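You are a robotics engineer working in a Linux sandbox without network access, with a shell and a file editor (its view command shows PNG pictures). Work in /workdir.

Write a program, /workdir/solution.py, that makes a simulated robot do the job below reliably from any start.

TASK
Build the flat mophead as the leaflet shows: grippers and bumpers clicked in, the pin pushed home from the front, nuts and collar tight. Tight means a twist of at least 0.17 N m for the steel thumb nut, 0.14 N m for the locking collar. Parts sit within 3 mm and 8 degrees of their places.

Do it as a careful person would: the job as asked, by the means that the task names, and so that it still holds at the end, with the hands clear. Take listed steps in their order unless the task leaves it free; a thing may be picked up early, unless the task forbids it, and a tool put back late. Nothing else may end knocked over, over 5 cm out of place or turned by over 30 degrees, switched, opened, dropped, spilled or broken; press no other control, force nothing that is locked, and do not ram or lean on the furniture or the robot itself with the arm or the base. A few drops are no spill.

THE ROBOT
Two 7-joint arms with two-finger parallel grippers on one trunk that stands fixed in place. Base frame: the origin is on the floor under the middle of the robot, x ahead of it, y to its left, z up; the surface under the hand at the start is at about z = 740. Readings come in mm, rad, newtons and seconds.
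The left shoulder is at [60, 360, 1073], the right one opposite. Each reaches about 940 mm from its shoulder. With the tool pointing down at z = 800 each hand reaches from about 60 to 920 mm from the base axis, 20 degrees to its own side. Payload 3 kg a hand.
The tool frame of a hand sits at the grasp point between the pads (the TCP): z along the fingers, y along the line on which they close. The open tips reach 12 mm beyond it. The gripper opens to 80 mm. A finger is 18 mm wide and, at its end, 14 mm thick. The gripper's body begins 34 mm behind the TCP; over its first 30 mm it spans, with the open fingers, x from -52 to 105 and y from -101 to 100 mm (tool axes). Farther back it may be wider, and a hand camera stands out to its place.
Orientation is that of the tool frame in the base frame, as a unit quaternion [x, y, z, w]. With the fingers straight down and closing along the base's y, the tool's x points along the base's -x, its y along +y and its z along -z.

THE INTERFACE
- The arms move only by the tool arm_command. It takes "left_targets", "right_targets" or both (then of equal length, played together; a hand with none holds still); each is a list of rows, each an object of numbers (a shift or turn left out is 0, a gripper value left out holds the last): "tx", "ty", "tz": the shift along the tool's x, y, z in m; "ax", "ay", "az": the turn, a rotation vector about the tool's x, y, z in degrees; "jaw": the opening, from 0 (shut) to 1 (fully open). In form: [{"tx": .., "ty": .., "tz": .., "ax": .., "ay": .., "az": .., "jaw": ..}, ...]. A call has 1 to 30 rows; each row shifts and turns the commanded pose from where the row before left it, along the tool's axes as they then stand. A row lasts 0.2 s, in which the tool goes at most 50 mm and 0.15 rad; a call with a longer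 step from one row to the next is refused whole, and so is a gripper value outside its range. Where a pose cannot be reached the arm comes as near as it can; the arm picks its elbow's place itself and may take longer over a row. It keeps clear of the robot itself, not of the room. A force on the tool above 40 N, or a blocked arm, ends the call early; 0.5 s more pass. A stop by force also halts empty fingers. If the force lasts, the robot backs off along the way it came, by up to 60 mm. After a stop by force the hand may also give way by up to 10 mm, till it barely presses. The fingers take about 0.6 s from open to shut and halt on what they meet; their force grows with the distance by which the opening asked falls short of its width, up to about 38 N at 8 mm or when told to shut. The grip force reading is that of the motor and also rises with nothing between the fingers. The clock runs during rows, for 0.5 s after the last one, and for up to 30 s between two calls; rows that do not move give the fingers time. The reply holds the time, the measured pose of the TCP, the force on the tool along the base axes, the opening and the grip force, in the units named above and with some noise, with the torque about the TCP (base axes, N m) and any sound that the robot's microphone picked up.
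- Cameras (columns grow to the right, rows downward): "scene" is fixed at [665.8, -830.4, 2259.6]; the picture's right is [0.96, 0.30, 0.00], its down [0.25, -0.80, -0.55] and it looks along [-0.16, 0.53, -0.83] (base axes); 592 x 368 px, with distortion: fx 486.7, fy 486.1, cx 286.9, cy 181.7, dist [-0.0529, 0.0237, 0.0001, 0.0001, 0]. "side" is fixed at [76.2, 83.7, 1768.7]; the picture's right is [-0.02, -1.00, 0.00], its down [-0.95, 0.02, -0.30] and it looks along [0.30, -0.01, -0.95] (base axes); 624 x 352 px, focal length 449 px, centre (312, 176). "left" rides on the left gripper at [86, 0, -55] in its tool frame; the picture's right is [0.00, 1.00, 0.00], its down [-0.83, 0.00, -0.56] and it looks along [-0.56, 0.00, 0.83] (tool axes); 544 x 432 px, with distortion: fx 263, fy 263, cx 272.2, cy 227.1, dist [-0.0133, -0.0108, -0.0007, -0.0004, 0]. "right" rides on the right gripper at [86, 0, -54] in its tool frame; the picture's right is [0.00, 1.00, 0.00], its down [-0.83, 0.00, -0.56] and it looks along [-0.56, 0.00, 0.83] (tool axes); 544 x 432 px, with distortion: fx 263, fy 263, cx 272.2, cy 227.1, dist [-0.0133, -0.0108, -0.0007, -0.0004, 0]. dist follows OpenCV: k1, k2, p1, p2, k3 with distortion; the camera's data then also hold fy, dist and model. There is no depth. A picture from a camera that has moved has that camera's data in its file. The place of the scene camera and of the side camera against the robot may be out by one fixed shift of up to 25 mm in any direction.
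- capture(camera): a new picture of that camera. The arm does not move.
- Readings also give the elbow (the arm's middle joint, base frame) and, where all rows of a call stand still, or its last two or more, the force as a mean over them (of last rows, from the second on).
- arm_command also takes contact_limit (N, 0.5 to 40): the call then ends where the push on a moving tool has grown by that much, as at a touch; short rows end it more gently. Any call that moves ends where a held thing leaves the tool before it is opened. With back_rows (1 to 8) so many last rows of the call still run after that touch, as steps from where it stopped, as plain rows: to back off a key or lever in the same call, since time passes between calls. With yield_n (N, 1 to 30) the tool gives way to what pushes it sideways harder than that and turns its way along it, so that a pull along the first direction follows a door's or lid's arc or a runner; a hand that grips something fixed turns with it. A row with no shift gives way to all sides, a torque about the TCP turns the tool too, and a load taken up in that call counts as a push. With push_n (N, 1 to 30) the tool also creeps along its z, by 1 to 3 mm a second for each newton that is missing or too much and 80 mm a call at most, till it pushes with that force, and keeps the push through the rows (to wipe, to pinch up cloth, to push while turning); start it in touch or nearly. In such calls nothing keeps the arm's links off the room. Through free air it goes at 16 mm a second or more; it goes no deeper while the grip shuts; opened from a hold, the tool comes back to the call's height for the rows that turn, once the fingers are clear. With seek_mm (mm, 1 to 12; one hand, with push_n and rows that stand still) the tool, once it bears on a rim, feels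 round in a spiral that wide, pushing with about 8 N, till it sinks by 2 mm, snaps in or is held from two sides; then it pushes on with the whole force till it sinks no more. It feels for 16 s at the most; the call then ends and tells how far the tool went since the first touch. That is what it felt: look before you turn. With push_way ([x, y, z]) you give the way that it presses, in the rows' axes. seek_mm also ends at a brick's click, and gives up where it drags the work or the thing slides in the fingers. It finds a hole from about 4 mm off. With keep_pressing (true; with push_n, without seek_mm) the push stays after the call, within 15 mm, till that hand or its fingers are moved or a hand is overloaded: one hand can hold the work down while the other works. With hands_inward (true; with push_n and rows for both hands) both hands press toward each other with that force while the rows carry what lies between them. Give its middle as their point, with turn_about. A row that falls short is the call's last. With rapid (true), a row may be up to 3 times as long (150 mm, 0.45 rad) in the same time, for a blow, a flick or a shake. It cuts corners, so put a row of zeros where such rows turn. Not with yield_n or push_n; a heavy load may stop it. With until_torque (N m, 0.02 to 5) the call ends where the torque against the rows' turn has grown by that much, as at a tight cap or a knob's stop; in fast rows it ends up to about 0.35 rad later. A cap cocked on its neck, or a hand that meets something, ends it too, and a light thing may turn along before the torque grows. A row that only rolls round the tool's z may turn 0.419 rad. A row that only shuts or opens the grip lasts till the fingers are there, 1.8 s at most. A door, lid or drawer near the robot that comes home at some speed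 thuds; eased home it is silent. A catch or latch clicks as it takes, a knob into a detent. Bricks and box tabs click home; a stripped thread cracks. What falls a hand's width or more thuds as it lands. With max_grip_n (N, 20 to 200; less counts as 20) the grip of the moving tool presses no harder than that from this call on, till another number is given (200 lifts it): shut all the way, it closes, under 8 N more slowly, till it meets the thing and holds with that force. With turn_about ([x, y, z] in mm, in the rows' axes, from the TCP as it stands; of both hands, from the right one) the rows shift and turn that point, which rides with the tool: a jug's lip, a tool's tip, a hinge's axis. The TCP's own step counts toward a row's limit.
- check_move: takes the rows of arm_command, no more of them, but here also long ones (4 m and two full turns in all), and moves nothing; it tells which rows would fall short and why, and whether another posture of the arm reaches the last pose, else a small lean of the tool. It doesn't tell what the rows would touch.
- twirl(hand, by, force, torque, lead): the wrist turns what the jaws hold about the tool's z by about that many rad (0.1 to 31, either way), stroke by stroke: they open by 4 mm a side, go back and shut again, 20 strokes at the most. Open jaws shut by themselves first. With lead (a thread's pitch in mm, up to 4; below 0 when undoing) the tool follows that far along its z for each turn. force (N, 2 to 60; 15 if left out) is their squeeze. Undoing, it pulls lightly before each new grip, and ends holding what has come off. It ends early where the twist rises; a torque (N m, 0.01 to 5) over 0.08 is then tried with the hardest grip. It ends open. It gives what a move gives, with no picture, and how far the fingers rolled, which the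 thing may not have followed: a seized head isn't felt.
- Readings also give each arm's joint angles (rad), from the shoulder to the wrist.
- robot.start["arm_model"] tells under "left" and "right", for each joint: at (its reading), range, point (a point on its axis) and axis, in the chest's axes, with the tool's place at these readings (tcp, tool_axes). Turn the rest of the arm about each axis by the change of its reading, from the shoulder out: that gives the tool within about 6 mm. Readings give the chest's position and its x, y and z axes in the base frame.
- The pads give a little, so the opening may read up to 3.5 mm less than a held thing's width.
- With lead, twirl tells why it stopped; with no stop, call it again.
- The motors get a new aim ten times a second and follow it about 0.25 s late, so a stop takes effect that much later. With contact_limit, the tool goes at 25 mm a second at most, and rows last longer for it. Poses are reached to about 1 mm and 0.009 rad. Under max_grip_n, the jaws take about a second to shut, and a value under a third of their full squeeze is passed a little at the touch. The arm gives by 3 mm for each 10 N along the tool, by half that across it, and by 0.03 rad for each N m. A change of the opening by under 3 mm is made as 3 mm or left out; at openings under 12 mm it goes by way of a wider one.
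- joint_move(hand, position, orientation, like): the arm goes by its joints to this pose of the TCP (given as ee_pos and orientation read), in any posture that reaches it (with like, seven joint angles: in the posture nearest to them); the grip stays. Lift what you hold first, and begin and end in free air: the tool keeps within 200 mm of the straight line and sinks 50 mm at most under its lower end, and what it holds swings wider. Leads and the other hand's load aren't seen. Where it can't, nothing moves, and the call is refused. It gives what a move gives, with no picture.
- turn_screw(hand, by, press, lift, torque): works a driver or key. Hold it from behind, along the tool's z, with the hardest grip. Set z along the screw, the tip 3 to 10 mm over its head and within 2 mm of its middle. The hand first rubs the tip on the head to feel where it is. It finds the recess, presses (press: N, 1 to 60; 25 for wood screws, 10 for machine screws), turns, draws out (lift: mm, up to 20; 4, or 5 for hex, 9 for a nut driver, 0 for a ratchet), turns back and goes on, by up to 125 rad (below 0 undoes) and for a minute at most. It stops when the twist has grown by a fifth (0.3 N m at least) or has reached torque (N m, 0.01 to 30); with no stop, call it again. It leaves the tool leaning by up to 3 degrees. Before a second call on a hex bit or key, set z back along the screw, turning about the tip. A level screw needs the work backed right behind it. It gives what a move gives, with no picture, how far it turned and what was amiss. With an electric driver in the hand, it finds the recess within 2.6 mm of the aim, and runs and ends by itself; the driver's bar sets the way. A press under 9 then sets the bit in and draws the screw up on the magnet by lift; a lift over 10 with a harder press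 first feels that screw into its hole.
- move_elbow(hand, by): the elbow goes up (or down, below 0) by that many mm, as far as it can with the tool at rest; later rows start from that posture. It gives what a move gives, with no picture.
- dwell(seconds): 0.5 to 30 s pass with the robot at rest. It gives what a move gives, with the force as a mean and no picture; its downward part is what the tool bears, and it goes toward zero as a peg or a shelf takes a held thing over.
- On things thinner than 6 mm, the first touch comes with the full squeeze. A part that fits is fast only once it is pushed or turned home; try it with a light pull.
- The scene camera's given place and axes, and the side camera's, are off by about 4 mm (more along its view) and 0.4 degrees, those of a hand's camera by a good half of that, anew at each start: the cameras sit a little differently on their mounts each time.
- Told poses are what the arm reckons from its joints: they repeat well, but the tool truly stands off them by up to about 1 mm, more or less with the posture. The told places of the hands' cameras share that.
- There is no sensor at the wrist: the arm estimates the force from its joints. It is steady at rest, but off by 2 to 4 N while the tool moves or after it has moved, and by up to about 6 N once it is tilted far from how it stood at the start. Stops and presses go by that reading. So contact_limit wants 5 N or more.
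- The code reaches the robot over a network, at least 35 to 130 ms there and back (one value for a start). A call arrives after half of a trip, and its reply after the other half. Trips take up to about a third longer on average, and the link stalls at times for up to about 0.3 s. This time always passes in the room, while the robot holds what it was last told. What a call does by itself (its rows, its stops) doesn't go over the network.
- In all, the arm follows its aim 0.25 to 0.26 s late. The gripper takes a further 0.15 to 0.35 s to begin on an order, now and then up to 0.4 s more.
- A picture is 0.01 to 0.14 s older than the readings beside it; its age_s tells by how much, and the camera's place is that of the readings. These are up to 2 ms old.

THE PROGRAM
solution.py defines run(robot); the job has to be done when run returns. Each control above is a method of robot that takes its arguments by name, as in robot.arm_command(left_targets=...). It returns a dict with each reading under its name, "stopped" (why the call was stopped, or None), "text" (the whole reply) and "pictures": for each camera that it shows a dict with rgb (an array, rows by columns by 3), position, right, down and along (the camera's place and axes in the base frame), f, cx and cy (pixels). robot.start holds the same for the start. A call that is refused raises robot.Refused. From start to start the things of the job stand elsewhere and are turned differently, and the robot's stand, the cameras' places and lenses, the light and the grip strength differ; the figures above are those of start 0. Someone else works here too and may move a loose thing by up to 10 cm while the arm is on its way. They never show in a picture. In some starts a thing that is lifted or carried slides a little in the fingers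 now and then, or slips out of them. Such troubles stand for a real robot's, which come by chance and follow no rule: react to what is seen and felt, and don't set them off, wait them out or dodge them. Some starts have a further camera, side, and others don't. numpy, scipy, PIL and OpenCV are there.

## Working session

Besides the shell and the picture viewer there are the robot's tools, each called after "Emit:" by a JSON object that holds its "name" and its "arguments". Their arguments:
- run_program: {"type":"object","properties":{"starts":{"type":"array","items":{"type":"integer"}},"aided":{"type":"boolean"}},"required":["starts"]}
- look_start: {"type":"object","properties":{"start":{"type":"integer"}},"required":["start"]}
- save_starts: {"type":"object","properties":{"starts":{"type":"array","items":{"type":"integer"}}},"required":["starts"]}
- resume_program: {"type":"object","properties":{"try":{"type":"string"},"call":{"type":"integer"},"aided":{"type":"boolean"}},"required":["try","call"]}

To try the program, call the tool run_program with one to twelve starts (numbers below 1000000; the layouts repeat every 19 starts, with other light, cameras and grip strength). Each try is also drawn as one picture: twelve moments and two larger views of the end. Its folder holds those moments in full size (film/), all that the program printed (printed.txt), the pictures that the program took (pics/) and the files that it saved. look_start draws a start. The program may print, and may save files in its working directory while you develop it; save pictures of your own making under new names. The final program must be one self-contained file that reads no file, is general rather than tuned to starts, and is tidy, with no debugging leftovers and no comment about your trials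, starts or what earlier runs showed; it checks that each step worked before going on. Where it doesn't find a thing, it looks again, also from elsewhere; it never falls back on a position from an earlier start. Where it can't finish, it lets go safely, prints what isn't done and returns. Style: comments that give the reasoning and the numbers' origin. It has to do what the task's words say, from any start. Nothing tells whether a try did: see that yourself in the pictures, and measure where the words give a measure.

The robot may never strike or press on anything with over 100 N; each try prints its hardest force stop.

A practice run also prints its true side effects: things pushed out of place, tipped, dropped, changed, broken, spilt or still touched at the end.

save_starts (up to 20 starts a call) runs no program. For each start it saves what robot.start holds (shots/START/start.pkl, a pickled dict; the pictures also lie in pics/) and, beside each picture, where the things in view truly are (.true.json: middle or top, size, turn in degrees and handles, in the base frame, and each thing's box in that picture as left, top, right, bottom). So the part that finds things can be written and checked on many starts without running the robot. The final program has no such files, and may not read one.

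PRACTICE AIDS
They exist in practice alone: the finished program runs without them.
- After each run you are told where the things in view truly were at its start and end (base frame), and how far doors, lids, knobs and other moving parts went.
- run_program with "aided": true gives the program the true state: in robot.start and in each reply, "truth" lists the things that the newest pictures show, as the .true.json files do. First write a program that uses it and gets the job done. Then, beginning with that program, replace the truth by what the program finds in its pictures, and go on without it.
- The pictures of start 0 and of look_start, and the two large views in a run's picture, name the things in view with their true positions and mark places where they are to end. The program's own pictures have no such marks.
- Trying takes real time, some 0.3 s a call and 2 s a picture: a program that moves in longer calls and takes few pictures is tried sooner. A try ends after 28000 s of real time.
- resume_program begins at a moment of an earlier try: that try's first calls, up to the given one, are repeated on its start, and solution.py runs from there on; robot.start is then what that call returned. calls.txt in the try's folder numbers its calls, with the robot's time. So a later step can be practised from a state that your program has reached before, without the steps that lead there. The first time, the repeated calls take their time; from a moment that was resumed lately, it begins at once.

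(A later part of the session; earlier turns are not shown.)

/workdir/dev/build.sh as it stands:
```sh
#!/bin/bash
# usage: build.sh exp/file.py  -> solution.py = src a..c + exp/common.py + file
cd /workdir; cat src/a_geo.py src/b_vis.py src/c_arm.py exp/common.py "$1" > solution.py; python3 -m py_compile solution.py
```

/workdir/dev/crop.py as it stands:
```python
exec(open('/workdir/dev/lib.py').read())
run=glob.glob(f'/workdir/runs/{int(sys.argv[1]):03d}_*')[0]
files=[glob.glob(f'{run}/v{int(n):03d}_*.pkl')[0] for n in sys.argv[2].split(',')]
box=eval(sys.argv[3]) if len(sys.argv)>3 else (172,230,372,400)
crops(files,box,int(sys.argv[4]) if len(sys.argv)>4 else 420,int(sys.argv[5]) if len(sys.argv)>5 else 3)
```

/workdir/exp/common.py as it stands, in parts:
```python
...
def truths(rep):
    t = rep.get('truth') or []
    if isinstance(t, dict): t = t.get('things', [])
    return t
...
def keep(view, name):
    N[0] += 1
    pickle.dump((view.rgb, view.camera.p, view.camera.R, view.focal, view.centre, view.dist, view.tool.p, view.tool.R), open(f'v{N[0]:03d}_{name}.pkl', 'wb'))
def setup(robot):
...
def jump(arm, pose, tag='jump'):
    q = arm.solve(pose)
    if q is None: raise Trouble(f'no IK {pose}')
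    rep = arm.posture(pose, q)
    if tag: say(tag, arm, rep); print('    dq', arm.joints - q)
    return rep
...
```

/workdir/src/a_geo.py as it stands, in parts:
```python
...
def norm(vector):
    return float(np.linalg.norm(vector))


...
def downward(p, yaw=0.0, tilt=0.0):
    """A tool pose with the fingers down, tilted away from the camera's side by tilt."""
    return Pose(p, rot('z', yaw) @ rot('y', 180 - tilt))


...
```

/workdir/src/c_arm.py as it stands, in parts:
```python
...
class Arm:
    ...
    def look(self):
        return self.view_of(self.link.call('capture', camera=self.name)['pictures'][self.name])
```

View /workdir/pics/m1.png

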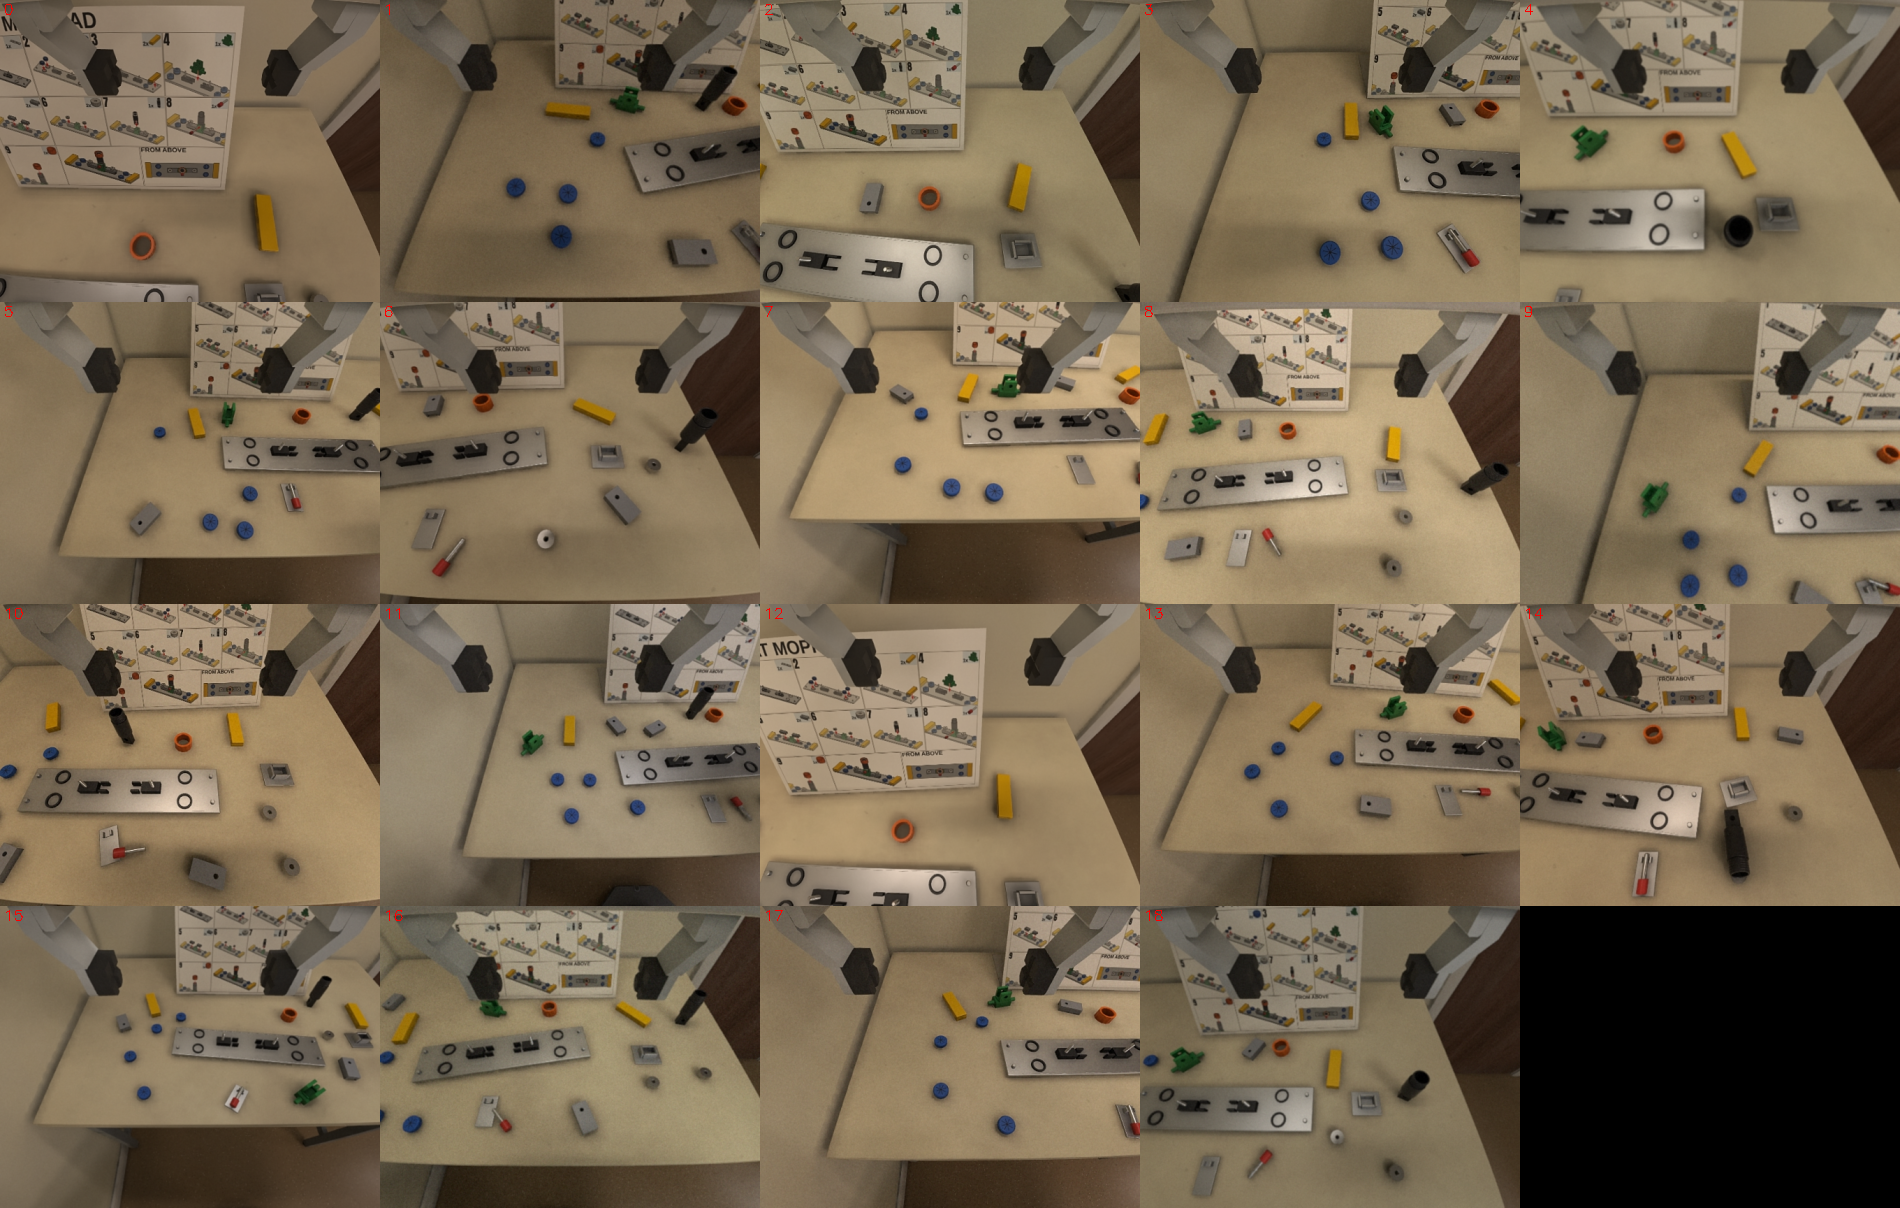

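```bash
cd /workdir && ls runs; for d in 018 019; do cut -c1-260 runs/${d}_*/printed.txt | head -14; done; cut -c1-250 runs/025*/printed.txt | grep twirl; tail -5 runs/016*/calls.txt | cut -c1-200
```

```text
002_start0
003_start0
004_start14
005_start0
006_start8
007_start8
008_start0
009_start0
010_start0
011_start0
012_start0
013_start11
014_start11
015_start11
016_start11
017_start11
018_start11
019_start11
020_start11
021_start11
022_start11
023_start11
024_start11
025_start11
0 [-0.02, 0.04, -0.01, 0.06, -0.02, 0.1, -0.03, 0.09] (487.5, -56.0, 790.2; yaw 6.1, lean 0.1) 37.6 0.2
     [('frame', [487.0, 8.0, 766.0], -90.0), ('b nut', [487.0, -56.0, 781.0], -26.0)]
1 [0.09, 0.14, -0.02, 0.07, 0.0, 0.14, 0.08, 0.05] (486.6, -55.6, 790.3; yaw -17.5, lean 0.1) 23.8 39.5
     [('frame', [486.0, 9.0, 766.0], -90.0), ('b nut', [487.0, -55.0, 781.0], -29.0)]
0.1 0.03 (487.0, -55.9, 790.3; yaw 18.4, lean 0.1) -0.12 stopped in row 2 (right hand): the torque grew by the amount asked; the commanded pose is now the me
0.15 0.08 (487.1, -55.9, 790.4; yaw 18.2, lean 0.1) -0.15 stopped in row 3 (right hand): the torque grew by the amount asked; the commanded pose is now the me
0.2 0.08 (487.2, -55.9, 790.4; yaw 18.1, lean 0.1) -0.07 stopped in row 3 (right hand): the torque grew by the amount asked; the commanded pose is now the me
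0.25 0.13 (487.3, -55.9, 790.7; yaw 15.1, lean 0.0) -0.09 stopped in row 4 (right hand): the torque grew by the amount asked; the commanded pose is now the me
0.3 0.06 (487.4, -55.9, 790.7; yaw 14.0, lean 0.0) -0.06 stopped in row 4 (right hand): the torque grew by the amount asked; the commanded pose is now the me
     [('frame', [486.0, 9.0, 766.0], -90.0), ('b nut', [487.0, -55.0, 781.0], -28.0)]
socket (658.0, -37.0, 740.0; yaw -1.0, lean 0.0) (657.4, -37.9, 740.1; yaw -0.9, lean 0.0) 0.93 103 [0.28 0.06 0.27 0.   0.   0.77]
down: t612.6 (657.3, -38.4, 810.9; yaw -1.0, lean 0.1) F[-0.1  0.   0.3] M[-0.1  -0.06  0.04] w59.7 g0.1 
shut: t614.5 (657.5, -38.4, 810.8; yaw -1.0, lean 0.2) F[-0.3  0.   0.5] M[-0.11 -0.06  0.04] w31.7 g40.4 
in hand (-0.2, -0.1, 70.7; yaw -0.2, lean 0.2) 0.94 94 [0.2  0.13 0.13 0.12 0.22 0.66]
fork (487.5, 6.6, 749.6; yaw -89.8, lean 0.2) 0.97 86 [0.5  0.34 0.73 0.52 0.29 0.47] held [-0.15  0.11 -0.02  0.1   0.28  0.1 ] 0.93 95 [0.21 0.15 0.13 0.13 0.31 0.7 ]
fork (487.9, 7.0, 749.3; yaw -89.7, lean 0.0) 0.87 53 [0.5  0.35 0.59 0.49 0.3  0.56] held [ 0.12 -0.29 -0.16 -0.04 -0.33 -0.08] 0.88 88 [0.38 0.14 0.14 0.12 0.45 0.68]
goal (487.6, 6.6, 839.4; yaw 90.1, lean 0.2)
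touch: t623.8 (487.7, 7.5, 865.9; yaw 90.2, lean 0.3) F[-0.9  0.1  0.8] M[-0.09 -0.12  0.17] w31.7 g40.4 stopped in row 4 (right hand): the force on the tool changed by as much as was asked; the commanded pose now lies on the row's line, as far along as t
seek: t630.0 (485.8, 6.9, 838.9; yaw 90.3, lean 0.3) F[-0.5  0.1 -1.1] M[ 0.01 -0.07  0.01] w31.7 g40.0 the right tool went since the first touch: [-2.5, -0.6, -26.9] | stopped in row 10 (right hand): it sank and bears again, or is held from two sides; t
jump: t636.5 (439.5, 8.6, 860.1; yaw -0.0, lean 19.9) F[-0.2 -0.3  0.6] M[0.15 0.11 0.18] w59.7 g0.1 
    dq [ 0.01 -0.   -0.01  0.    0.01  0.   -0.01]
Traceback (most recent call last):
twirl 0.2: t868.1 (490.0, 8.3, 865.7; yaw 15.2, lean 0.5) F[ 1.   0.6 -0.6] M[0.12 0.07 0.17] w58.7 g0.0 fingers rolled: 0.14 | strokes: 2 | stopped: the twist at the wrist rose to the torque asked for
twirl 0.25: t883.9 (490.2, 8.5, 866.4; yaw 13.7, lean 0.2) F[1.3 1.9 0.2] M[-0.1   0.08  0.16] w60.1 g0.0 fingers rolled: 0.175 | strokes: 2 | stopped: the twist at the wrist rose to the torque asked for
twirl 0.3: t899.6 (489.9, 8.9, 866.3; yaw 13.7, lean 0.2) F[ 0.8 -0.7 -0.4] M[0.14 0.01 0.06] w60.1 g0.2 fingers rolled: 0.175 | strokes: 2 | stopped: the twist at the wrist rose to the torque asked for
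twirl 0.4: t915.4 (490.1, 7.8, 866.4; yaw 7.6, lean 0.2) F[ 0.1 -1.  -0.2] M[0.15 0.06 0.03] w60.4 g0.0 fingers rolled: 0.262 | strokes: 2 | stopped: the twist at the wrist rose to the torque asked for
twirl 0.5: t924.5 (489.5, 8.2, 866.1; yaw -4.4, lean 0.1) F[ 0.1 -0.9 -0.3] M[ 0.11  0.16 -0.01] w60.4 g0.0 fingers rolled: 0.593 | strokes: 1
twirl 0.7: t933.6 (490.9, 8.4, 866.3; yaw -4.2, lean 0.3) F[0.  0.5 0.2] M[-0.03  0.22  0.09] w60.4 g0.1 fingers rolled: 0.593 | strokes: 1
250 508.2 s arm_command
251 548.4 s twirl
252 548.6 s capture
253 606.0 s twirl
254 606.1 s capture
```

```bash
cd /workdir && cat > exp/s1.py <<'EOF'
def run(robot):
    link, L, R = setup(robot)
    for a in (L, R): jump(a, downward((440, 370 * a.side, 1035), 0, -20), None)
    truth = []
    for a in (L, R):
        for x, y in ((440, 370), (440, 125), (670, 125), (670, 370)):
            pose = downward((x, y * a.side, 1035), 0, -20)
            if (x, y) != (440, 370): jump(a, pose, None)
            v = a.look(); keep(v, a.name)
            for t in truths(link.readings):
                if not any(u['name'] == t['name'] and norm(np.subtract(u['centre'], t['centre'])) < 5 for u in truth): truth.append(t)
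        jump(a, downward((440, 370 * a.side, 1035), 0, -20), None)
    pickle.dump(truth, open('truth.pkl', 'wb'))
    print(len(truth))
EOF
dev/build.sh exp/s1.py
```

```text
(no output)
```

Emit:
{"name": "run_program", "arguments": {"starts": [19], "aided": true}}

```text
start 19: the program ran to its end; ended at 25 s after 18 calls; force stops 0; side effects: none; picture: runs/026_start19/film.png
truly, at the start (base frame, mm): bare mop frame middle [452.0, 61.0, 766.0], turned -91.0 degrees; saddle clamp middle [314.0, 389.0, 748.0], turned 39.0 degrees; saddle clamp middle [305.0, 249.0, 748.0], turned 17.0 degrees; swivel fork middle [318.0, 138.0, 762.0], turned -41.0 degrees; pole socket middle [361.0, -133.0, 788.0], turned 131.0 degrees; pivot pin middle [331.0, -73.0, 747.0], turned 109.0 degrees; cloth gripper middle [394.0, 444.0, 747.0], turned 74.0 degrees; cloth gripper middle [376.0, 315.0, 747.0], turned 101.0 degrees; cloth gripper middle [312.0, 329.0, 747.0], turned -178.0 degrees; cloth gripper middle [458.0, 347.0, 747.0], turned 117.0 degrees; end bumper middle [553.0, 333.0, 748.0], turned 123.0 degrees; steel thumb nut middle [402.0, -190.0, 747.0], turned 62.0 degrees; end bumper middle [586.0, -251.0, 748.0], turned -95.0 degrees; steel thumb nut middle [468.0, -308.0, 747.0], turned -82.0 degrees; locking collar middle [545.0, -37.0, 751.0], turned 72.0 degrees; leaflet middle [743.0, 25.0, 873.0], turned -90.0 degrees
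truly, at the end (base frame, mm): bare mop frame middle [452.0, 61.0, 766.0], turned -91.0 degrees; saddle clamp middle [314.0, 389.0, 748.0], turned 39.0 degrees; saddle clamp middle [305.0, 249.0, 748.0], turned 17.0 degrees; swivel fork middle [318.0, 138.0, 762.0], turned -41.0 degrees; pole socket middle [361.0, -133.0, 788.0], turned 131.0 degrees; pivot pin middle [331.0, -73.0, 747.0], turned 109.0 degrees; cloth gripper middle [394.0, 444.0, 747.0], turned 74.0 degrees; cloth gripper middle [376.0, 315.0, 747.0], turned 101.0 degrees; cloth gripper middle [312.0, 329.0, 747.0], turned -178.0 degrees; cloth gripper middle [458.0, 347.0, 747.0], turned 117.0 degrees; end bumper middle [553.0, 333.0, 748.0], turned 123.0 degrees; steel thumb nut middle [402.0, -190.0, 747.0], turned 62.0 degrees; end bumper middle [586.0, -251.0, 748.0], turned -95.0 degrees; steel thumb nut middle [468.0, -308.0, 747.0], turned -82.0 degrees; locking collar middle [545.0, -37.0, 751.0], turned 72.0 degrees; socket stand middle [470.0, -230.0, 751.0], turned -90.0 degrees
18
```

```bash
cd /workdir && python3 dev/crop.py 26 4,3,7,8,1,2,6,5 "(0,0,544,432)" 480 4
```

```text
(no output)
```

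View /workdir/pics/m1.png

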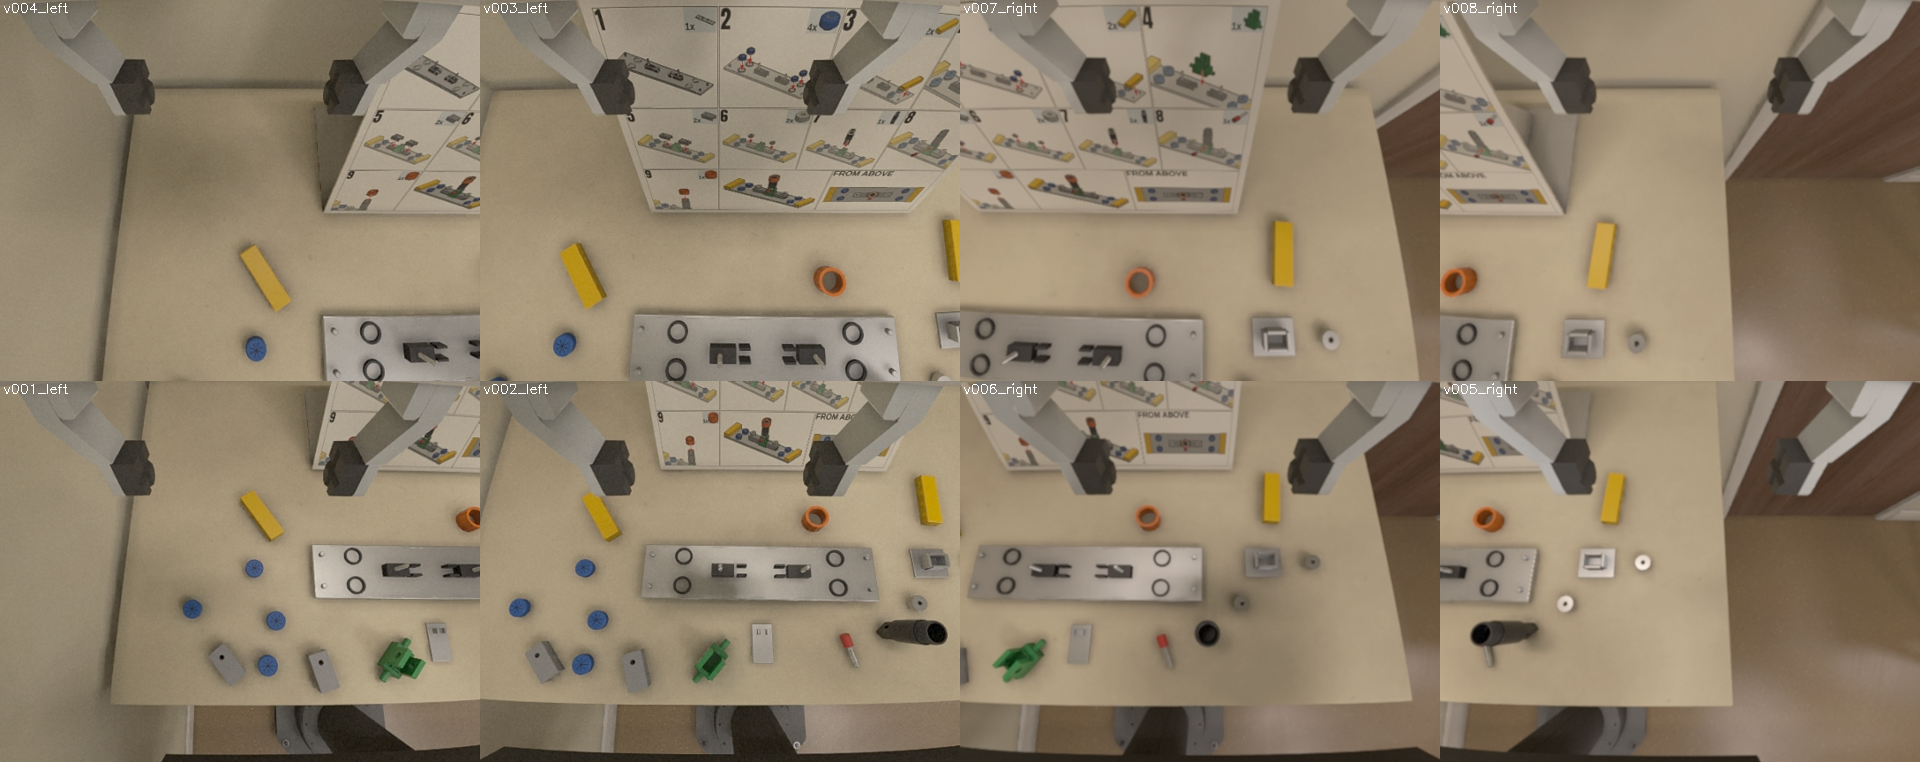

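Emit:
{"name": "run_program", "arguments": {"starts": [20,21,22,23,24,25,26,27,28], "aided": true}}

```text
start 20: the program ran to its end; ended at 20 s after 18 calls; force stops 0; side effects: none; picture: runs/027_start20/film.png
truly, at the start (base frame, mm): bare mop frame middle [564.0, -13.0, 766.0], turned -80.0 degrees; saddle clamp middle [403.0, 116.0, 748.0], turned -91.0 degrees; saddle clamp middle [683.0, -328.0, 748.0], turned -177.0 degrees; swivel fork middle [685.0, 156.0, 762.0], turned -111.0 degrees; pole socket middle [686.0, -14.0, 788.0], turned 33.0 degrees; pivot pin middle [412.0, 16.0, 751.0], turned -63.0 degrees; cloth gripper middle [495.0, 369.0, 747.0], turned 111.0 degrees; cloth gripper middle [485.0, 285.0, 747.0], turned 95.0 degrees; cloth gripper middle [424.0, 294.0, 747.0], turned 120.0 degrees; cloth gripper middle [591.0, 229.0, 747.0], turned 71.0 degrees; end bumper middle [666.0, 285.0, 748.0], turned 172.0 degrees; steel thumb nut middle [462.0, -249.0, 747.0], turned 126.0 degrees; end bumper middle [753.0, -246.0, 748.0], turned -2.0 degrees; steel thumb nut middle [394.0, -254.0, 747.0], turned -25.0 degrees; locking collar middle [680.0, -82.0, 751.0], turned 96.0 degrees; socket stand middle [570.0, -280.0, 751.0], turned -90.0 degrees
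truly, at the end (base frame, mm): bare mop frame middle [564.0, -13.0, 766.0], turned -80.0 degrees; saddle clamp middle [403.0, 116.0, 748.0], turned -91.0 degrees; saddle clamp middle [683.0, -328.0, 748.0], turned -177.0 degrees; swivel fork middle [685.0, 156.0, 762.0], turned -111.0 degrees; pole socket middle [686.0, -14.0, 788.0], turned 33.0 degrees; pivot pin middle [412.0, 16.0, 751.0], turned -63.0 degrees; cloth gripper middle [495.0, 369.0, 747.0], turned 111.0 degrees; cloth gripper middle [485.0, 285.0, 747.0], turned 95.0 degrees; cloth gripper middle [424.0, 294.0, 747.0], turned 120.0 degrees; cloth gripper middle [591.0, 229.0, 747.0], turned 71.0 degrees; end bumper middle [666.0, 285.0, 748.0], turned 172.0 degrees; steel thumb nut middle [462.0, -249.0, 747.0], turned 126.0 degrees; end bumper middle [753.0, -246.0, 748.0], turned -2.0 degrees; steel thumb nut middle [394.0, -254.0, 747.0], turned -25.0 degrees; locking collar middle [680.0, -82.0, 751.0], turned 96.0 degrees; socket stand middle [570.0, -280.0, 751.0], turned -90.0 degrees
18

start 21: the program ran to its end; ended at 19 s after 18 calls; force stops 0; side effects: none; picture: runs/027_start21/film.png
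truly, at the start (base frame, mm): bare mop frame middle [550.0, 40.0, 766.0], turned -95.0 degrees; saddle clamp middle [657.0, 34.0, 748.0], turned 179.0 degrees; saddle clamp middle [439.0, 187.0, 748.0], turned -173.0 degrees; swivel fork middle [732.0, 433.0, 762.0], turned 161.0 degrees; pole socket middle [504.0, -379.0, 788.0], turned 18.0 degrees; pivot pin middle [429.0, -13.0, 748.0], turned 40.0 degrees; cloth gripper middle [602.0, 413.0, 747.0], turned 100.0 degrees; cloth gripper middle [468.0, 366.0, 747.0], turned 102.0 degrees; cloth gripper middle [449.0, 312.0, 747.0], turned 65.0 degrees; cloth gripper middle [532.0, 368.0, 747.0], turned 83.0 degrees; end bumper middle [680.0, 299.0, 748.0], turned 93.0 degrees; steel thumb nut middle [478.0, -198.0, 747.0], turned 55.0 degrees; end bumper middle [679.0, -251.0, 748.0], turned -113.0 degrees; steel thumb nut middle [417.0, -291.0, 747.0], turned 124.0 degrees; locking collar middle [655.0, -75.0, 751.0], turned 88.0 degrees; socket stand middle [570.0, -230.0, 751.0], turned -90.0 degrees
truly, at the end (base frame, mm): bare mop frame middle [550.0, 40.0, 766.0], turned -95.0 degrees; saddle clamp middle [657.0, 34.0, 748.0], turned 179.0 degrees; saddle clamp middle [439.0, 187.0, 748.0], turned -173.0 degrees; swivel fork middle [732.0, 433.0, 762.0], turned 161.0 degrees; pole socket middle [504.0, -379.0, 788.0], turned 18.0 degrees; pivot pin middle [429.0, -13.0, 748.0], turned 40.0 degrees; cloth gripper middle [602.0, 413.0, 747.0], turned 100.0 degrees; cloth gripper middle [468.0, 366.0, 747.0], turned 102.0 degrees; cloth gripper middle [449.0, 312.0, 747.0], turned 65.0 degrees; cloth gripper middle [532.0, 368.0, 747.0], turned 83.0 degrees; end bumper middle [680.0, 299.0, 748.0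], turned 93.0 degrees; steel thumb nut middle [478.0, -198.0, 747.0], turned 55.0 degrees; end bumper middle [679.0, -251.0, 748.0], turned -113.0 degrees; steel thumb nut middle [417.0, -291.0, 747.0], turned 124.0 degrees; locking collar middle [655.0, -75.0, 751.0], turned 88.0 degrees; socket stand middle [570.0, -230.0, 751.0], turned -90.0 degrees
18

start 22: the program ran to its end; ended at 22 s after 18 calls; force stops 0; side effects: none; picture: runs/027_start22/film.png
truly, at the start (base frame, mm): bare mop frame middle [519.0, 4.0, 766.0], turned -94.0 degrees; saddle clamp middle [660.0, 43.0, 748.0], turned 8.0 degrees; saddle clamp middle [426.0, -296.0, 748.0], turned 72.0 degrees; swivel fork middle [633.0, 207.0, 762.0], turned 26.0 degrees; pole socket middle [389.0, -149.0, 788.0], turned 42.0 degrees; pivot pin middle [403.0, 126.0, 751.0], turned -66.0 degrees; cloth gripper middle [403.0, 226.0, 747.0], turned 74.0 degrees; cloth gripper middle [397.0, 314.0, 747.0], turned 78.0 degrees; cloth gripper middle [592.0, 325.0, 747.0], turned 121.0 degrees; cloth gripper middle [469.0, 248.0, 747.0], turned 87.0 degrees; end bumper middle [644.0, 267.0, 748.0], turned -92.0 degrees; steel thumb nut middle [427.0, -215.0, 747.0], turned 110.0 degrees; end bumper middle [645.0, -206.0, 748.0], turned -45.0 degrees; steel thumb nut middle [535.0, -360.0, 747.0], turned -32.0 degrees; locking collar middle [675.0, -44.0, 751.0], turned 82.0 degrees; leaflet middle [817.0, 16.0, 873.0], turned -89.0 degrees
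truly, at the end (base frame, mm): bare mop frame middle [519.0, 4.0, 766.0], turned -94.0 degrees; saddle clamp middle [660.0, 43.0, 748.0], turned 8.0 degrees; saddle clamp middle [426.0, -296.0, 748.0], turned 72.0 degrees; swivel fork middle [633.0, 207.0, 762.0], turned 26.0 degrees; pole socket middle [389.0, -149.0, 788.0], turned 42.0 degrees; pivot pin middle [403.0, 126.0, 751.0], turned -66.0 degrees; cloth gripper middle [403.0, 226.0, 747.0], turned 74.0 degrees; cloth gripper middle [397.0, 314.0, 747.0], turned 78.0 degrees; cloth gripper middle [592.0, 325.0, 747.0], turned 121.0 degrees; cloth gripper middle [469.0, 248.0, 747.0], turned 87.0 degrees; end bumper middle [644.0, 267.0, 748.0], turned -92.0 degrees; steel thumb nut middle [427.0, -215.0, 747.0], turned 110.0 degrees; end bumper middle [645.0, -206.0, 748.0], turned -45.0 degrees; steel thumb nut middle [535.0, -360.0, 747.0], turned -32.0 degrees; locking collar middle [675.0, -44.0, 751.0], turned 82.0 degrees; socket stand middle [520.0, -280.0, 751.0], turned -90.0 degrees
18

start 23: the program ran to its end; ended at 23 s after 18 calls; force stops 0; side effects: none; picture: runs/027_start23/film.png
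truly, at the start (base frame, mm): bare mop frame middle [610.0, 23.0, 766.0], turned -89.0 degrees; saddle clamp middle [456.0, 106.0, 748.0], turned 41.0 degrees; saddle clamp middle [482.0, -134.0, 748.0], turned 78.0 degrees; swivel fork middle [746.0, 56.0, 762.0], turned -29.0 degrees; pole socket middle [583.0, -206.0, 788.0], turned 163.0 degrees; pivot pin middle [478.0, -54.0, 747.0], turned 78.0 degrees; cloth gripper middle [509.0, 205.0, 747.0], turned -133.0 degrees; cloth gripper middle [545.0, 271.0, 747.0], turned 99.0 degrees; cloth gripper middle [627.0, 359.0, 747.0], turned -82.0 degrees; cloth gripper middle [605.0, 276.0, 747.0], turned 89.0 degrees; end bumper middle [712.0, 330.0, 748.0], turned -57.0 degrees; steel thumb nut middle [491.0, -210.0, 747.0], turned 117.0 degrees; end bumper middle [726.0, -226.0, 748.0], turned -69.0 degrees; steel thumb nut middle [443.0, -264.0, 747.0], turned -156.0 degrees; locking collar middle [750.0, -105.0, 751.0], turned -65.0 degrees; socket stand middle [620.0, -280.0, 751.0], turned -90.0 degrees
truly, at the end (base frame, mm): bare mop frame middle [610.0, 23.0, 766.0], turned -89.0 degrees; saddle clamp middle [456.0, 106.0, 748.0], turned 41.0 degrees; saddle clamp middle [482.0, -134.0, 748.0], turned 78.0 degrees; swivel fork middle [746.0, 56.0, 762.0], turned -29.0 degrees; pole socket middle [583.0, -206.0, 788.0], turned 163.0 degrees; pivot pin middle [478.0, -54.0, 747.0], turned 78.0 degrees; cloth gripper middle [509.0, 205.0, 747.0], turned -133.0 degrees; cloth gripper middle [545.0, 271.0, 747.0], turned 99.0 degrees; cloth gripper middle [627.0, 359.0, 747.0], turned -82.0 degrees; cloth gripper middle [605.0, 276.0, 747.0], turned 89.0 degrees; end bumper middle [712.0, 330.0, 748.0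], turned -57.0 degrees; steel thumb nut middle [491.0, -210.0, 747.0], turned 117.0 degrees; end bumper middle [726.0, -226.0, 748.0], turned -69.0 degrees; steel thumb nut middle [443.0, -264.0, 747.0], turned -156.0 degrees; locking collar middle [750.0, -105.0, 751.0], turned -65.0 degrees; socket stand middle [620.0, -280.0, 751.0], turned -90.0 degrees
17

start 24: the program ran to its end; ended at 20 s after 18 calls; force stops 0; side effects: none; picture: runs/027_start24/film.png
truly, at the start (base frame, mm): bare mop frame middle [613.0, 61.0, 766.0], turned -92.0 degrees; saddle clamp middle [468.0, 412.0, 748.0], turned 139.0 degrees; saddle clamp middle [481.0, -280.0, 748.0], turned -17.0 degrees; swivel fork middle [732.0, 227.0, 762.0], turned -8.0 degrees; pole socket middle [733.0, -129.0, 788.0], turned -104.0 degrees; pivot pin middle [511.0, 119.0, 751.0], turned -91.0 degrees; cloth gripper middle [461.0, 290.0, 747.0], turned -166.0 degrees; cloth gripper middle [447.0, 228.0, 747.0], turned 109.0 degrees; cloth gripper middle [675.0, 404.0, 747.0], turned -99.0 degrees; cloth gripper middle [516.0, 206.0, 747.0], turned 125.0 degrees; end bumper middle [708.0, 312.0, 748.0], turned -79.0 degrees; steel thumb nut middle [545.0, -191.0, 747.0], turned -27.0 degrees; end bumper middle [732.0, -234.0, 748.0], turned -62.0 degrees; steel thumb nut middle [487.0, -160.0, 747.0], turned 120.0 degrees; locking collar middle [729.0, 28.0, 751.0], turned 80.0 degrees; socket stand middle [620.0, -230.0, 751.0], turned -90.0 degrees
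truly, at the end (base frame, mm): bare mop frame middle [613.0, 61.0, 766.0], turned -92.0 degrees; saddle clamp middle [468.0, 412.0, 748.0], turned 139.0 degrees; saddle clamp middle [481.0, -280.0, 748.0], turned -17.0 degrees; swivel fork middle [732.0, 227.0, 762.0], turned -8.0 degrees; pole socket middle [733.0, -129.0, 788.0], turned -104.0 degrees; pivot pin middle [511.0, 119.0, 751.0], turned -91.0 degrees; cloth gripper middle [461.0, 290.0, 747.0], turned -166.0 degrees; cloth gripper middle [447.0, 228.0, 747.0], turned 109.0 degrees; cloth gripper middle [675.0, 404.0, 747.0], turned -99.0 degrees; cloth gripper middle [516.0, 206.0, 747.0], turned 125.0 degrees; end bumper middle [708.0, 312.0, 748.0], turned -79.0 degrees; steel thumb nut middle [545.0, -191.0, 747.0], turned -27.0 degrees; end bumper middle [732.0, -234.0, 748.0], turned -62.0 degrees; steel thumb nut middle [487.0, -160.0, 747.0], turned 120.0 degrees; locking collar middle [729.0, 28.0, 751.0], turned 80.0 degrees; socket stand middle [620.0, -230.0, 751.0], turned -90.0 degrees
18

start 25: the program ran to its end; ended at 23 s after 18 calls; force stops 0; side effects: none; picture: runs/027_start25/film.png
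truly, at the start (base frame, mm): bare mop frame middle [665.0, 126.0, 766.0], turned -81.0 degrees; saddle clamp middle [804.0, 206.0, 748.0], turned 10.0 degrees; saddle clamp middle [576.0, -192.0, 748.0], turned 36.0 degrees; swivel fork middle [531.0, 262.0, 762.0], turned 126.0 degrees; pole socket middle [693.0, -330.0, 788.0], turned -44.0 degrees; pivot pin middle [505.0, 60.0, 747.0], turned -117.0 degrees; cloth gripper middle [544.0, 473.0, 747.0], turned 74.0 degrees; cloth gripper middle [497.0, 387.0, 747.0], turned 54.0 degrees; cloth gripper middle [605.0, 435.0, 747.0], turned 110.0 degrees; cloth gripper middle [651.0, 370.0, 747.0], turned 105.0 degrees; end bumper middle [753.0, 404.0, 748.0], turned -100.0 degrees; steel thumb nut middle [527.0, -74.0, 747.0], turned 88.0 degrees; end bumper middle [784.0, -163.0, 748.0], turned 148.0 degrees; steel thumb nut middle [646.0, -260.0, 747.0], turned -142.0 degrees; locking collar middle [808.0, 90.0, 751.0], turned 113.0 degrees; pin rest middle [542.0, 110.0, 747.0], turned -90.0 degrees
truly, at the end (base frame, mm): bare mop frame middle [665.0, 126.0, 766.0], turned -81.0 degrees; saddle clamp middle [804.0, 206.0, 748.0], turned 10.0 degrees; saddle clamp middle [576.0, -192.0, 748.0], turned 36.0 degrees; swivel fork middle [531.0, 262.0, 762.0], turned 126.0 degrees; pole socket middle [693.0, -330.0, 788.0], turned -44.0 degrees; pivot pin middle [505.0, 60.0, 747.0], turned -117.0 degrees; cloth gripper middle [544.0, 473.0, 747.0], turned 74.0 degrees; cloth gripper middle [497.0, 387.0, 747.0], turned 54.0 degrees; cloth gripper middle [605.0, 435.0, 747.0], turned 110.0 degrees; cloth gripper middle [651.0, 370.0, 747.0], turned 105.0 degrees; end bumper middle [753.0, 404.0, 748.0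], turned -100.0 degrees; steel thumb nut middle [527.0, -74.0, 747.0], turned 88.0 degrees; end bumper middle [784.0, -163.0, 748.0], turned 148.0 degrees; steel thumb nut middle [646.0, -260.0, 747.0], turned -142.0 degrees; locking collar middle [808.0, 90.0, 751.0], turned 113.0 degrees; pin rest middle [542.0, 110.0, 747.0], turned -90.0 degrees
17

start 26: the program ran to its end; ended at 22 s after 18 calls; force stops 0; side effects: none; picture: runs/027_start26/film.png
truly, at the start (base frame, mm): bare mop frame middle [645.0, 38.0, 766.0], turned -88.0 degrees; saddle clamp middle [740.0, 368.0, 748.0], turned -129.0 degrees; saddle clamp middle [785.0, -38.0, 748.0], turned 58.0 degrees; swivel fork middle [751.0, 112.0, 762.0], turned -93.0 degrees; pole socket middle [524.0, -431.0, 788.0], turned -64.0 degrees; pivot pin middle [533.0, -103.0, 747.0], turned -117.0 degrees; cloth gripper middle [548.0, 338.0, 747.0], turned 65.0 degrees; cloth gripper middle [496.0, 179.0, 747.0], turned 54.0 degrees; cloth gripper middle [505.0, 249.0, 747.0], turned 8.0 degrees; cloth gripper middle [675.0, 315.0, 747.0], turned 107.0 degrees; end bumper middle [765.0, 205.0, 748.0], turned -109.0 degrees; steel thumb nut middle [579.0, -200.0, 747.0], turned -43.0 degrees; end bumper middle [827.0, -245.0, 748.0], turned 31.0 degrees; steel thumb nut middle [645.0, -215.0, 747.0], turned 129.0 degrees; locking collar middle [736.0, -190.0, 751.0], turned -78.0 degrees; socket stand middle [670.0, -280.0, 751.0], turned -90.0 degrees
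truly, at the end (base frame, mm): bare mop frame middle [645.0, 38.0, 766.0], turned -88.0 degrees; saddle clamp middle [740.0, 368.0, 748.0], turned -129.0 degrees; saddle clamp middle [785.0, -38.0, 748.0], turned 58.0 degrees; swivel fork middle [751.0, 112.0, 762.0], turned -93.0 degrees; pole socket middle [524.0, -431.0, 788.0], turned -64.0 degrees; pivot pin middle [533.0, -103.0, 747.0], turned -117.0 degrees; cloth gripper middle [548.0, 338.0, 747.0], turned 65.0 degrees; cloth gripper middle [496.0, 179.0, 747.0], turned 54.0 degrees; cloth gripper middle [505.0, 249.0, 747.0], turned 8.0 degrees; cloth gripper middle [675.0, 315.0, 747.0], turned 107.0 degrees; end bumper middle [765.0, 205.0, 748.0], turned -109.0 degrees; steel thumb nut middle [579.0, -200.0, 747.0], turned -43.0 degrees; end bumper middle [827.0, -245.0, 748.0], turned 31.0 degrees; steel thumb nut middle [645.0, -215.0, 747.0], turned 129.0 degrees; locking collar middle [736.0, -190.0, 751.0], turned -78.0 degrees; socket stand middle [670.0, -280.0, 751.0], turned -90.0 degrees
17

start 27: the program ran to its end; ended at 23 s after 18 calls; force stops 0; side effects: none; picture: runs/027_start27/film.png
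truly, at the start (base frame, mm): bare mop frame middle [615.0, 56.0, 766.0], turned -85.0 degrees; saddle clamp middle [488.0, 155.0, 748.0], turned -80.0 degrees; saddle clamp middle [755.0, 115.0, 748.0], turned -167.0 degrees; swivel fork middle [766.0, 222.0, 762.0], turned 116.0 degrees; pole socket middle [599.0, -389.0, 788.0], turned -129.0 degrees; pivot pin middle [499.0, 1.0, 747.0], turned 129.0 degrees; cloth gripper middle [535.0, 380.0, 747.0], turned 81.0 degrees; cloth gripper middle [473.0, 353.0, 747.0], turned 80.0 degrees; cloth gripper middle [739.0, 408.0, 747.0], turned -18.0 degrees; cloth gripper middle [568.0, 284.0, 747.0], turned 64.0 degrees; end bumper middle [758.0, 351.0, 748.0], turned -79.0 degrees; steel thumb nut middle [462.0, -204.0, 747.0], turned 55.0 degrees; end bumper middle [712.0, -253.0, 748.0], turned -104.0 degrees; steel thumb nut middle [542.0, -241.0, 747.0], turned -119.0 degrees; locking collar middle [747.0, 5.0, 751.0], turned 76.0 degrees; socket stand middle [620.0, -230.0, 751.0], turned -90.0 degrees
truly, at the end (base frame, mm): bare mop frame middle [615.0, 56.0, 766.0], turned -85.0 degrees; saddle clamp middle [488.0, 155.0, 748.0], turned -80.0 degrees; saddle clamp middle [755.0, 115.0, 748.0], turned -167.0 degrees; swivel fork middle [766.0, 222.0, 762.0], turned 116.0 degrees; pole socket middle [599.0, -389.0, 788.0], turned -129.0 degrees; pivot pin middle [499.0, 1.0, 747.0], turned 129.0 degrees; cloth gripper middle [535.0, 380.0, 747.0], turned 81.0 degrees; cloth gripper middle [473.0, 353.0, 747.0], turned 80.0 degrees; cloth gripper middle [739.0, 408.0, 747.0], turned -18.0 degrees; cloth gripper middle [568.0, 284.0, 747.0], turned 64.0 degrees; end bumper middle [758.0, 351.0, 748.0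], turned -79.0 degrees; steel thumb nut middle [462.0, -204.0, 747.0], turned 55.0 degrees; end bumper middle [712.0, -253.0, 748.0], turned -104.0 degrees; steel thumb nut middle [542.0, -241.0, 747.0], turned -119.0 degrees; locking collar middle [747.0, 5.0, 751.0], turned 76.0 degrees; socket stand middle [620.0, -230.0, 751.0], turned -90.0 degrees
18

start 28: the program ran to its end; ended at 20 s after 18 calls; force stops 0; side effects: none; picture: runs/027_start28/film.png
truly, at the start (base frame, mm): bare mop frame middle [552.0, 10.0, 766.0], turned -90.0 degrees; saddle clamp middle [411.0, 160.0, 748.0], turned -124.0 degrees; saddle clamp middle [419.0, -56.0, 748.0], turned 9.0 degrees; swivel fork middle [570.0, 420.0, 762.0], turned -28.0 degrees; pole socket middle [449.0, -136.0, 788.0], turned -21.0 degrees; pivot pin middle [426.0, 38.0, 748.0], turned -23.0 degrees; cloth gripper middle [433.0, 345.0, 747.0], turned 63.0 degrees; cloth gripper middle [446.0, 270.0, 747.0], turned 88.0 degrees; cloth gripper middle [498.0, 347.0, 747.0], turned 92.0 degrees; cloth gripper middle [577.0, 257.0, 747.0], turned -10.0 degrees; end bumper middle [663.0, 204.0, 748.0], turned -126.0 degrees; steel thumb nut middle [500.0, -265.0, 747.0], turned 76.0 degrees; end bumper middle [680.0, -290.0, 748.0], turned -68.0 degrees; steel thumb nut middle [453.0, -310.0, 747.0], turned 114.0 degrees; locking collar middle [669.0, -99.0, 751.0], turned -134.0 degrees; pin rest middle [406.0, 60.0, 747.0], turned -83.0 degrees
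truly, at the end (base frame, mm): bare mop frame middle [552.0, 10.0, 766.0], turned -90.0 degrees; saddle clamp middle [411.0, 160.0, 748.0], turned -124.0 degrees; saddle clamp middle [419.0, -56.0, 748.0], turned 9.0 degrees; swivel fork middle [570.0, 420.0, 762.0], turned -28.0 degrees; pole socket middle [449.0, -136.0, 788.0], turned -21.0 degrees; pivot pin middle [426.0, 38.0, 748.0], turned -23.0 degrees; cloth gripper middle [433.0, 345.0, 747.0], turned 63.0 degrees; cloth gripper middle [446.0, 270.0, 747.0], turned 88.0 degrees; cloth gripper middle [498.0, 347.0, 747.0], turned 92.0 degrees; cloth gripper middle [577.0, 257.0, 747.0], turned -10.0 degrees; end bumper middle [663.0, 204.0, 748.0], turned -126.0 degrees; steel thumb nut middle [500.0, -265.0, 747.0], turned 76.0 degrees; end bumper middle [680.0, -290.0, 748.0], turned -68.0 degrees; steel thumb nut middle [453.0, -310.0, 747.0], turned 114.0 degrees; locking collar middle [669.0, -99.0, 751.0], turned -134.0 degrees; socket stand middle [570.0, -280.0, 751.0], turned -90.0 degrees
18
```

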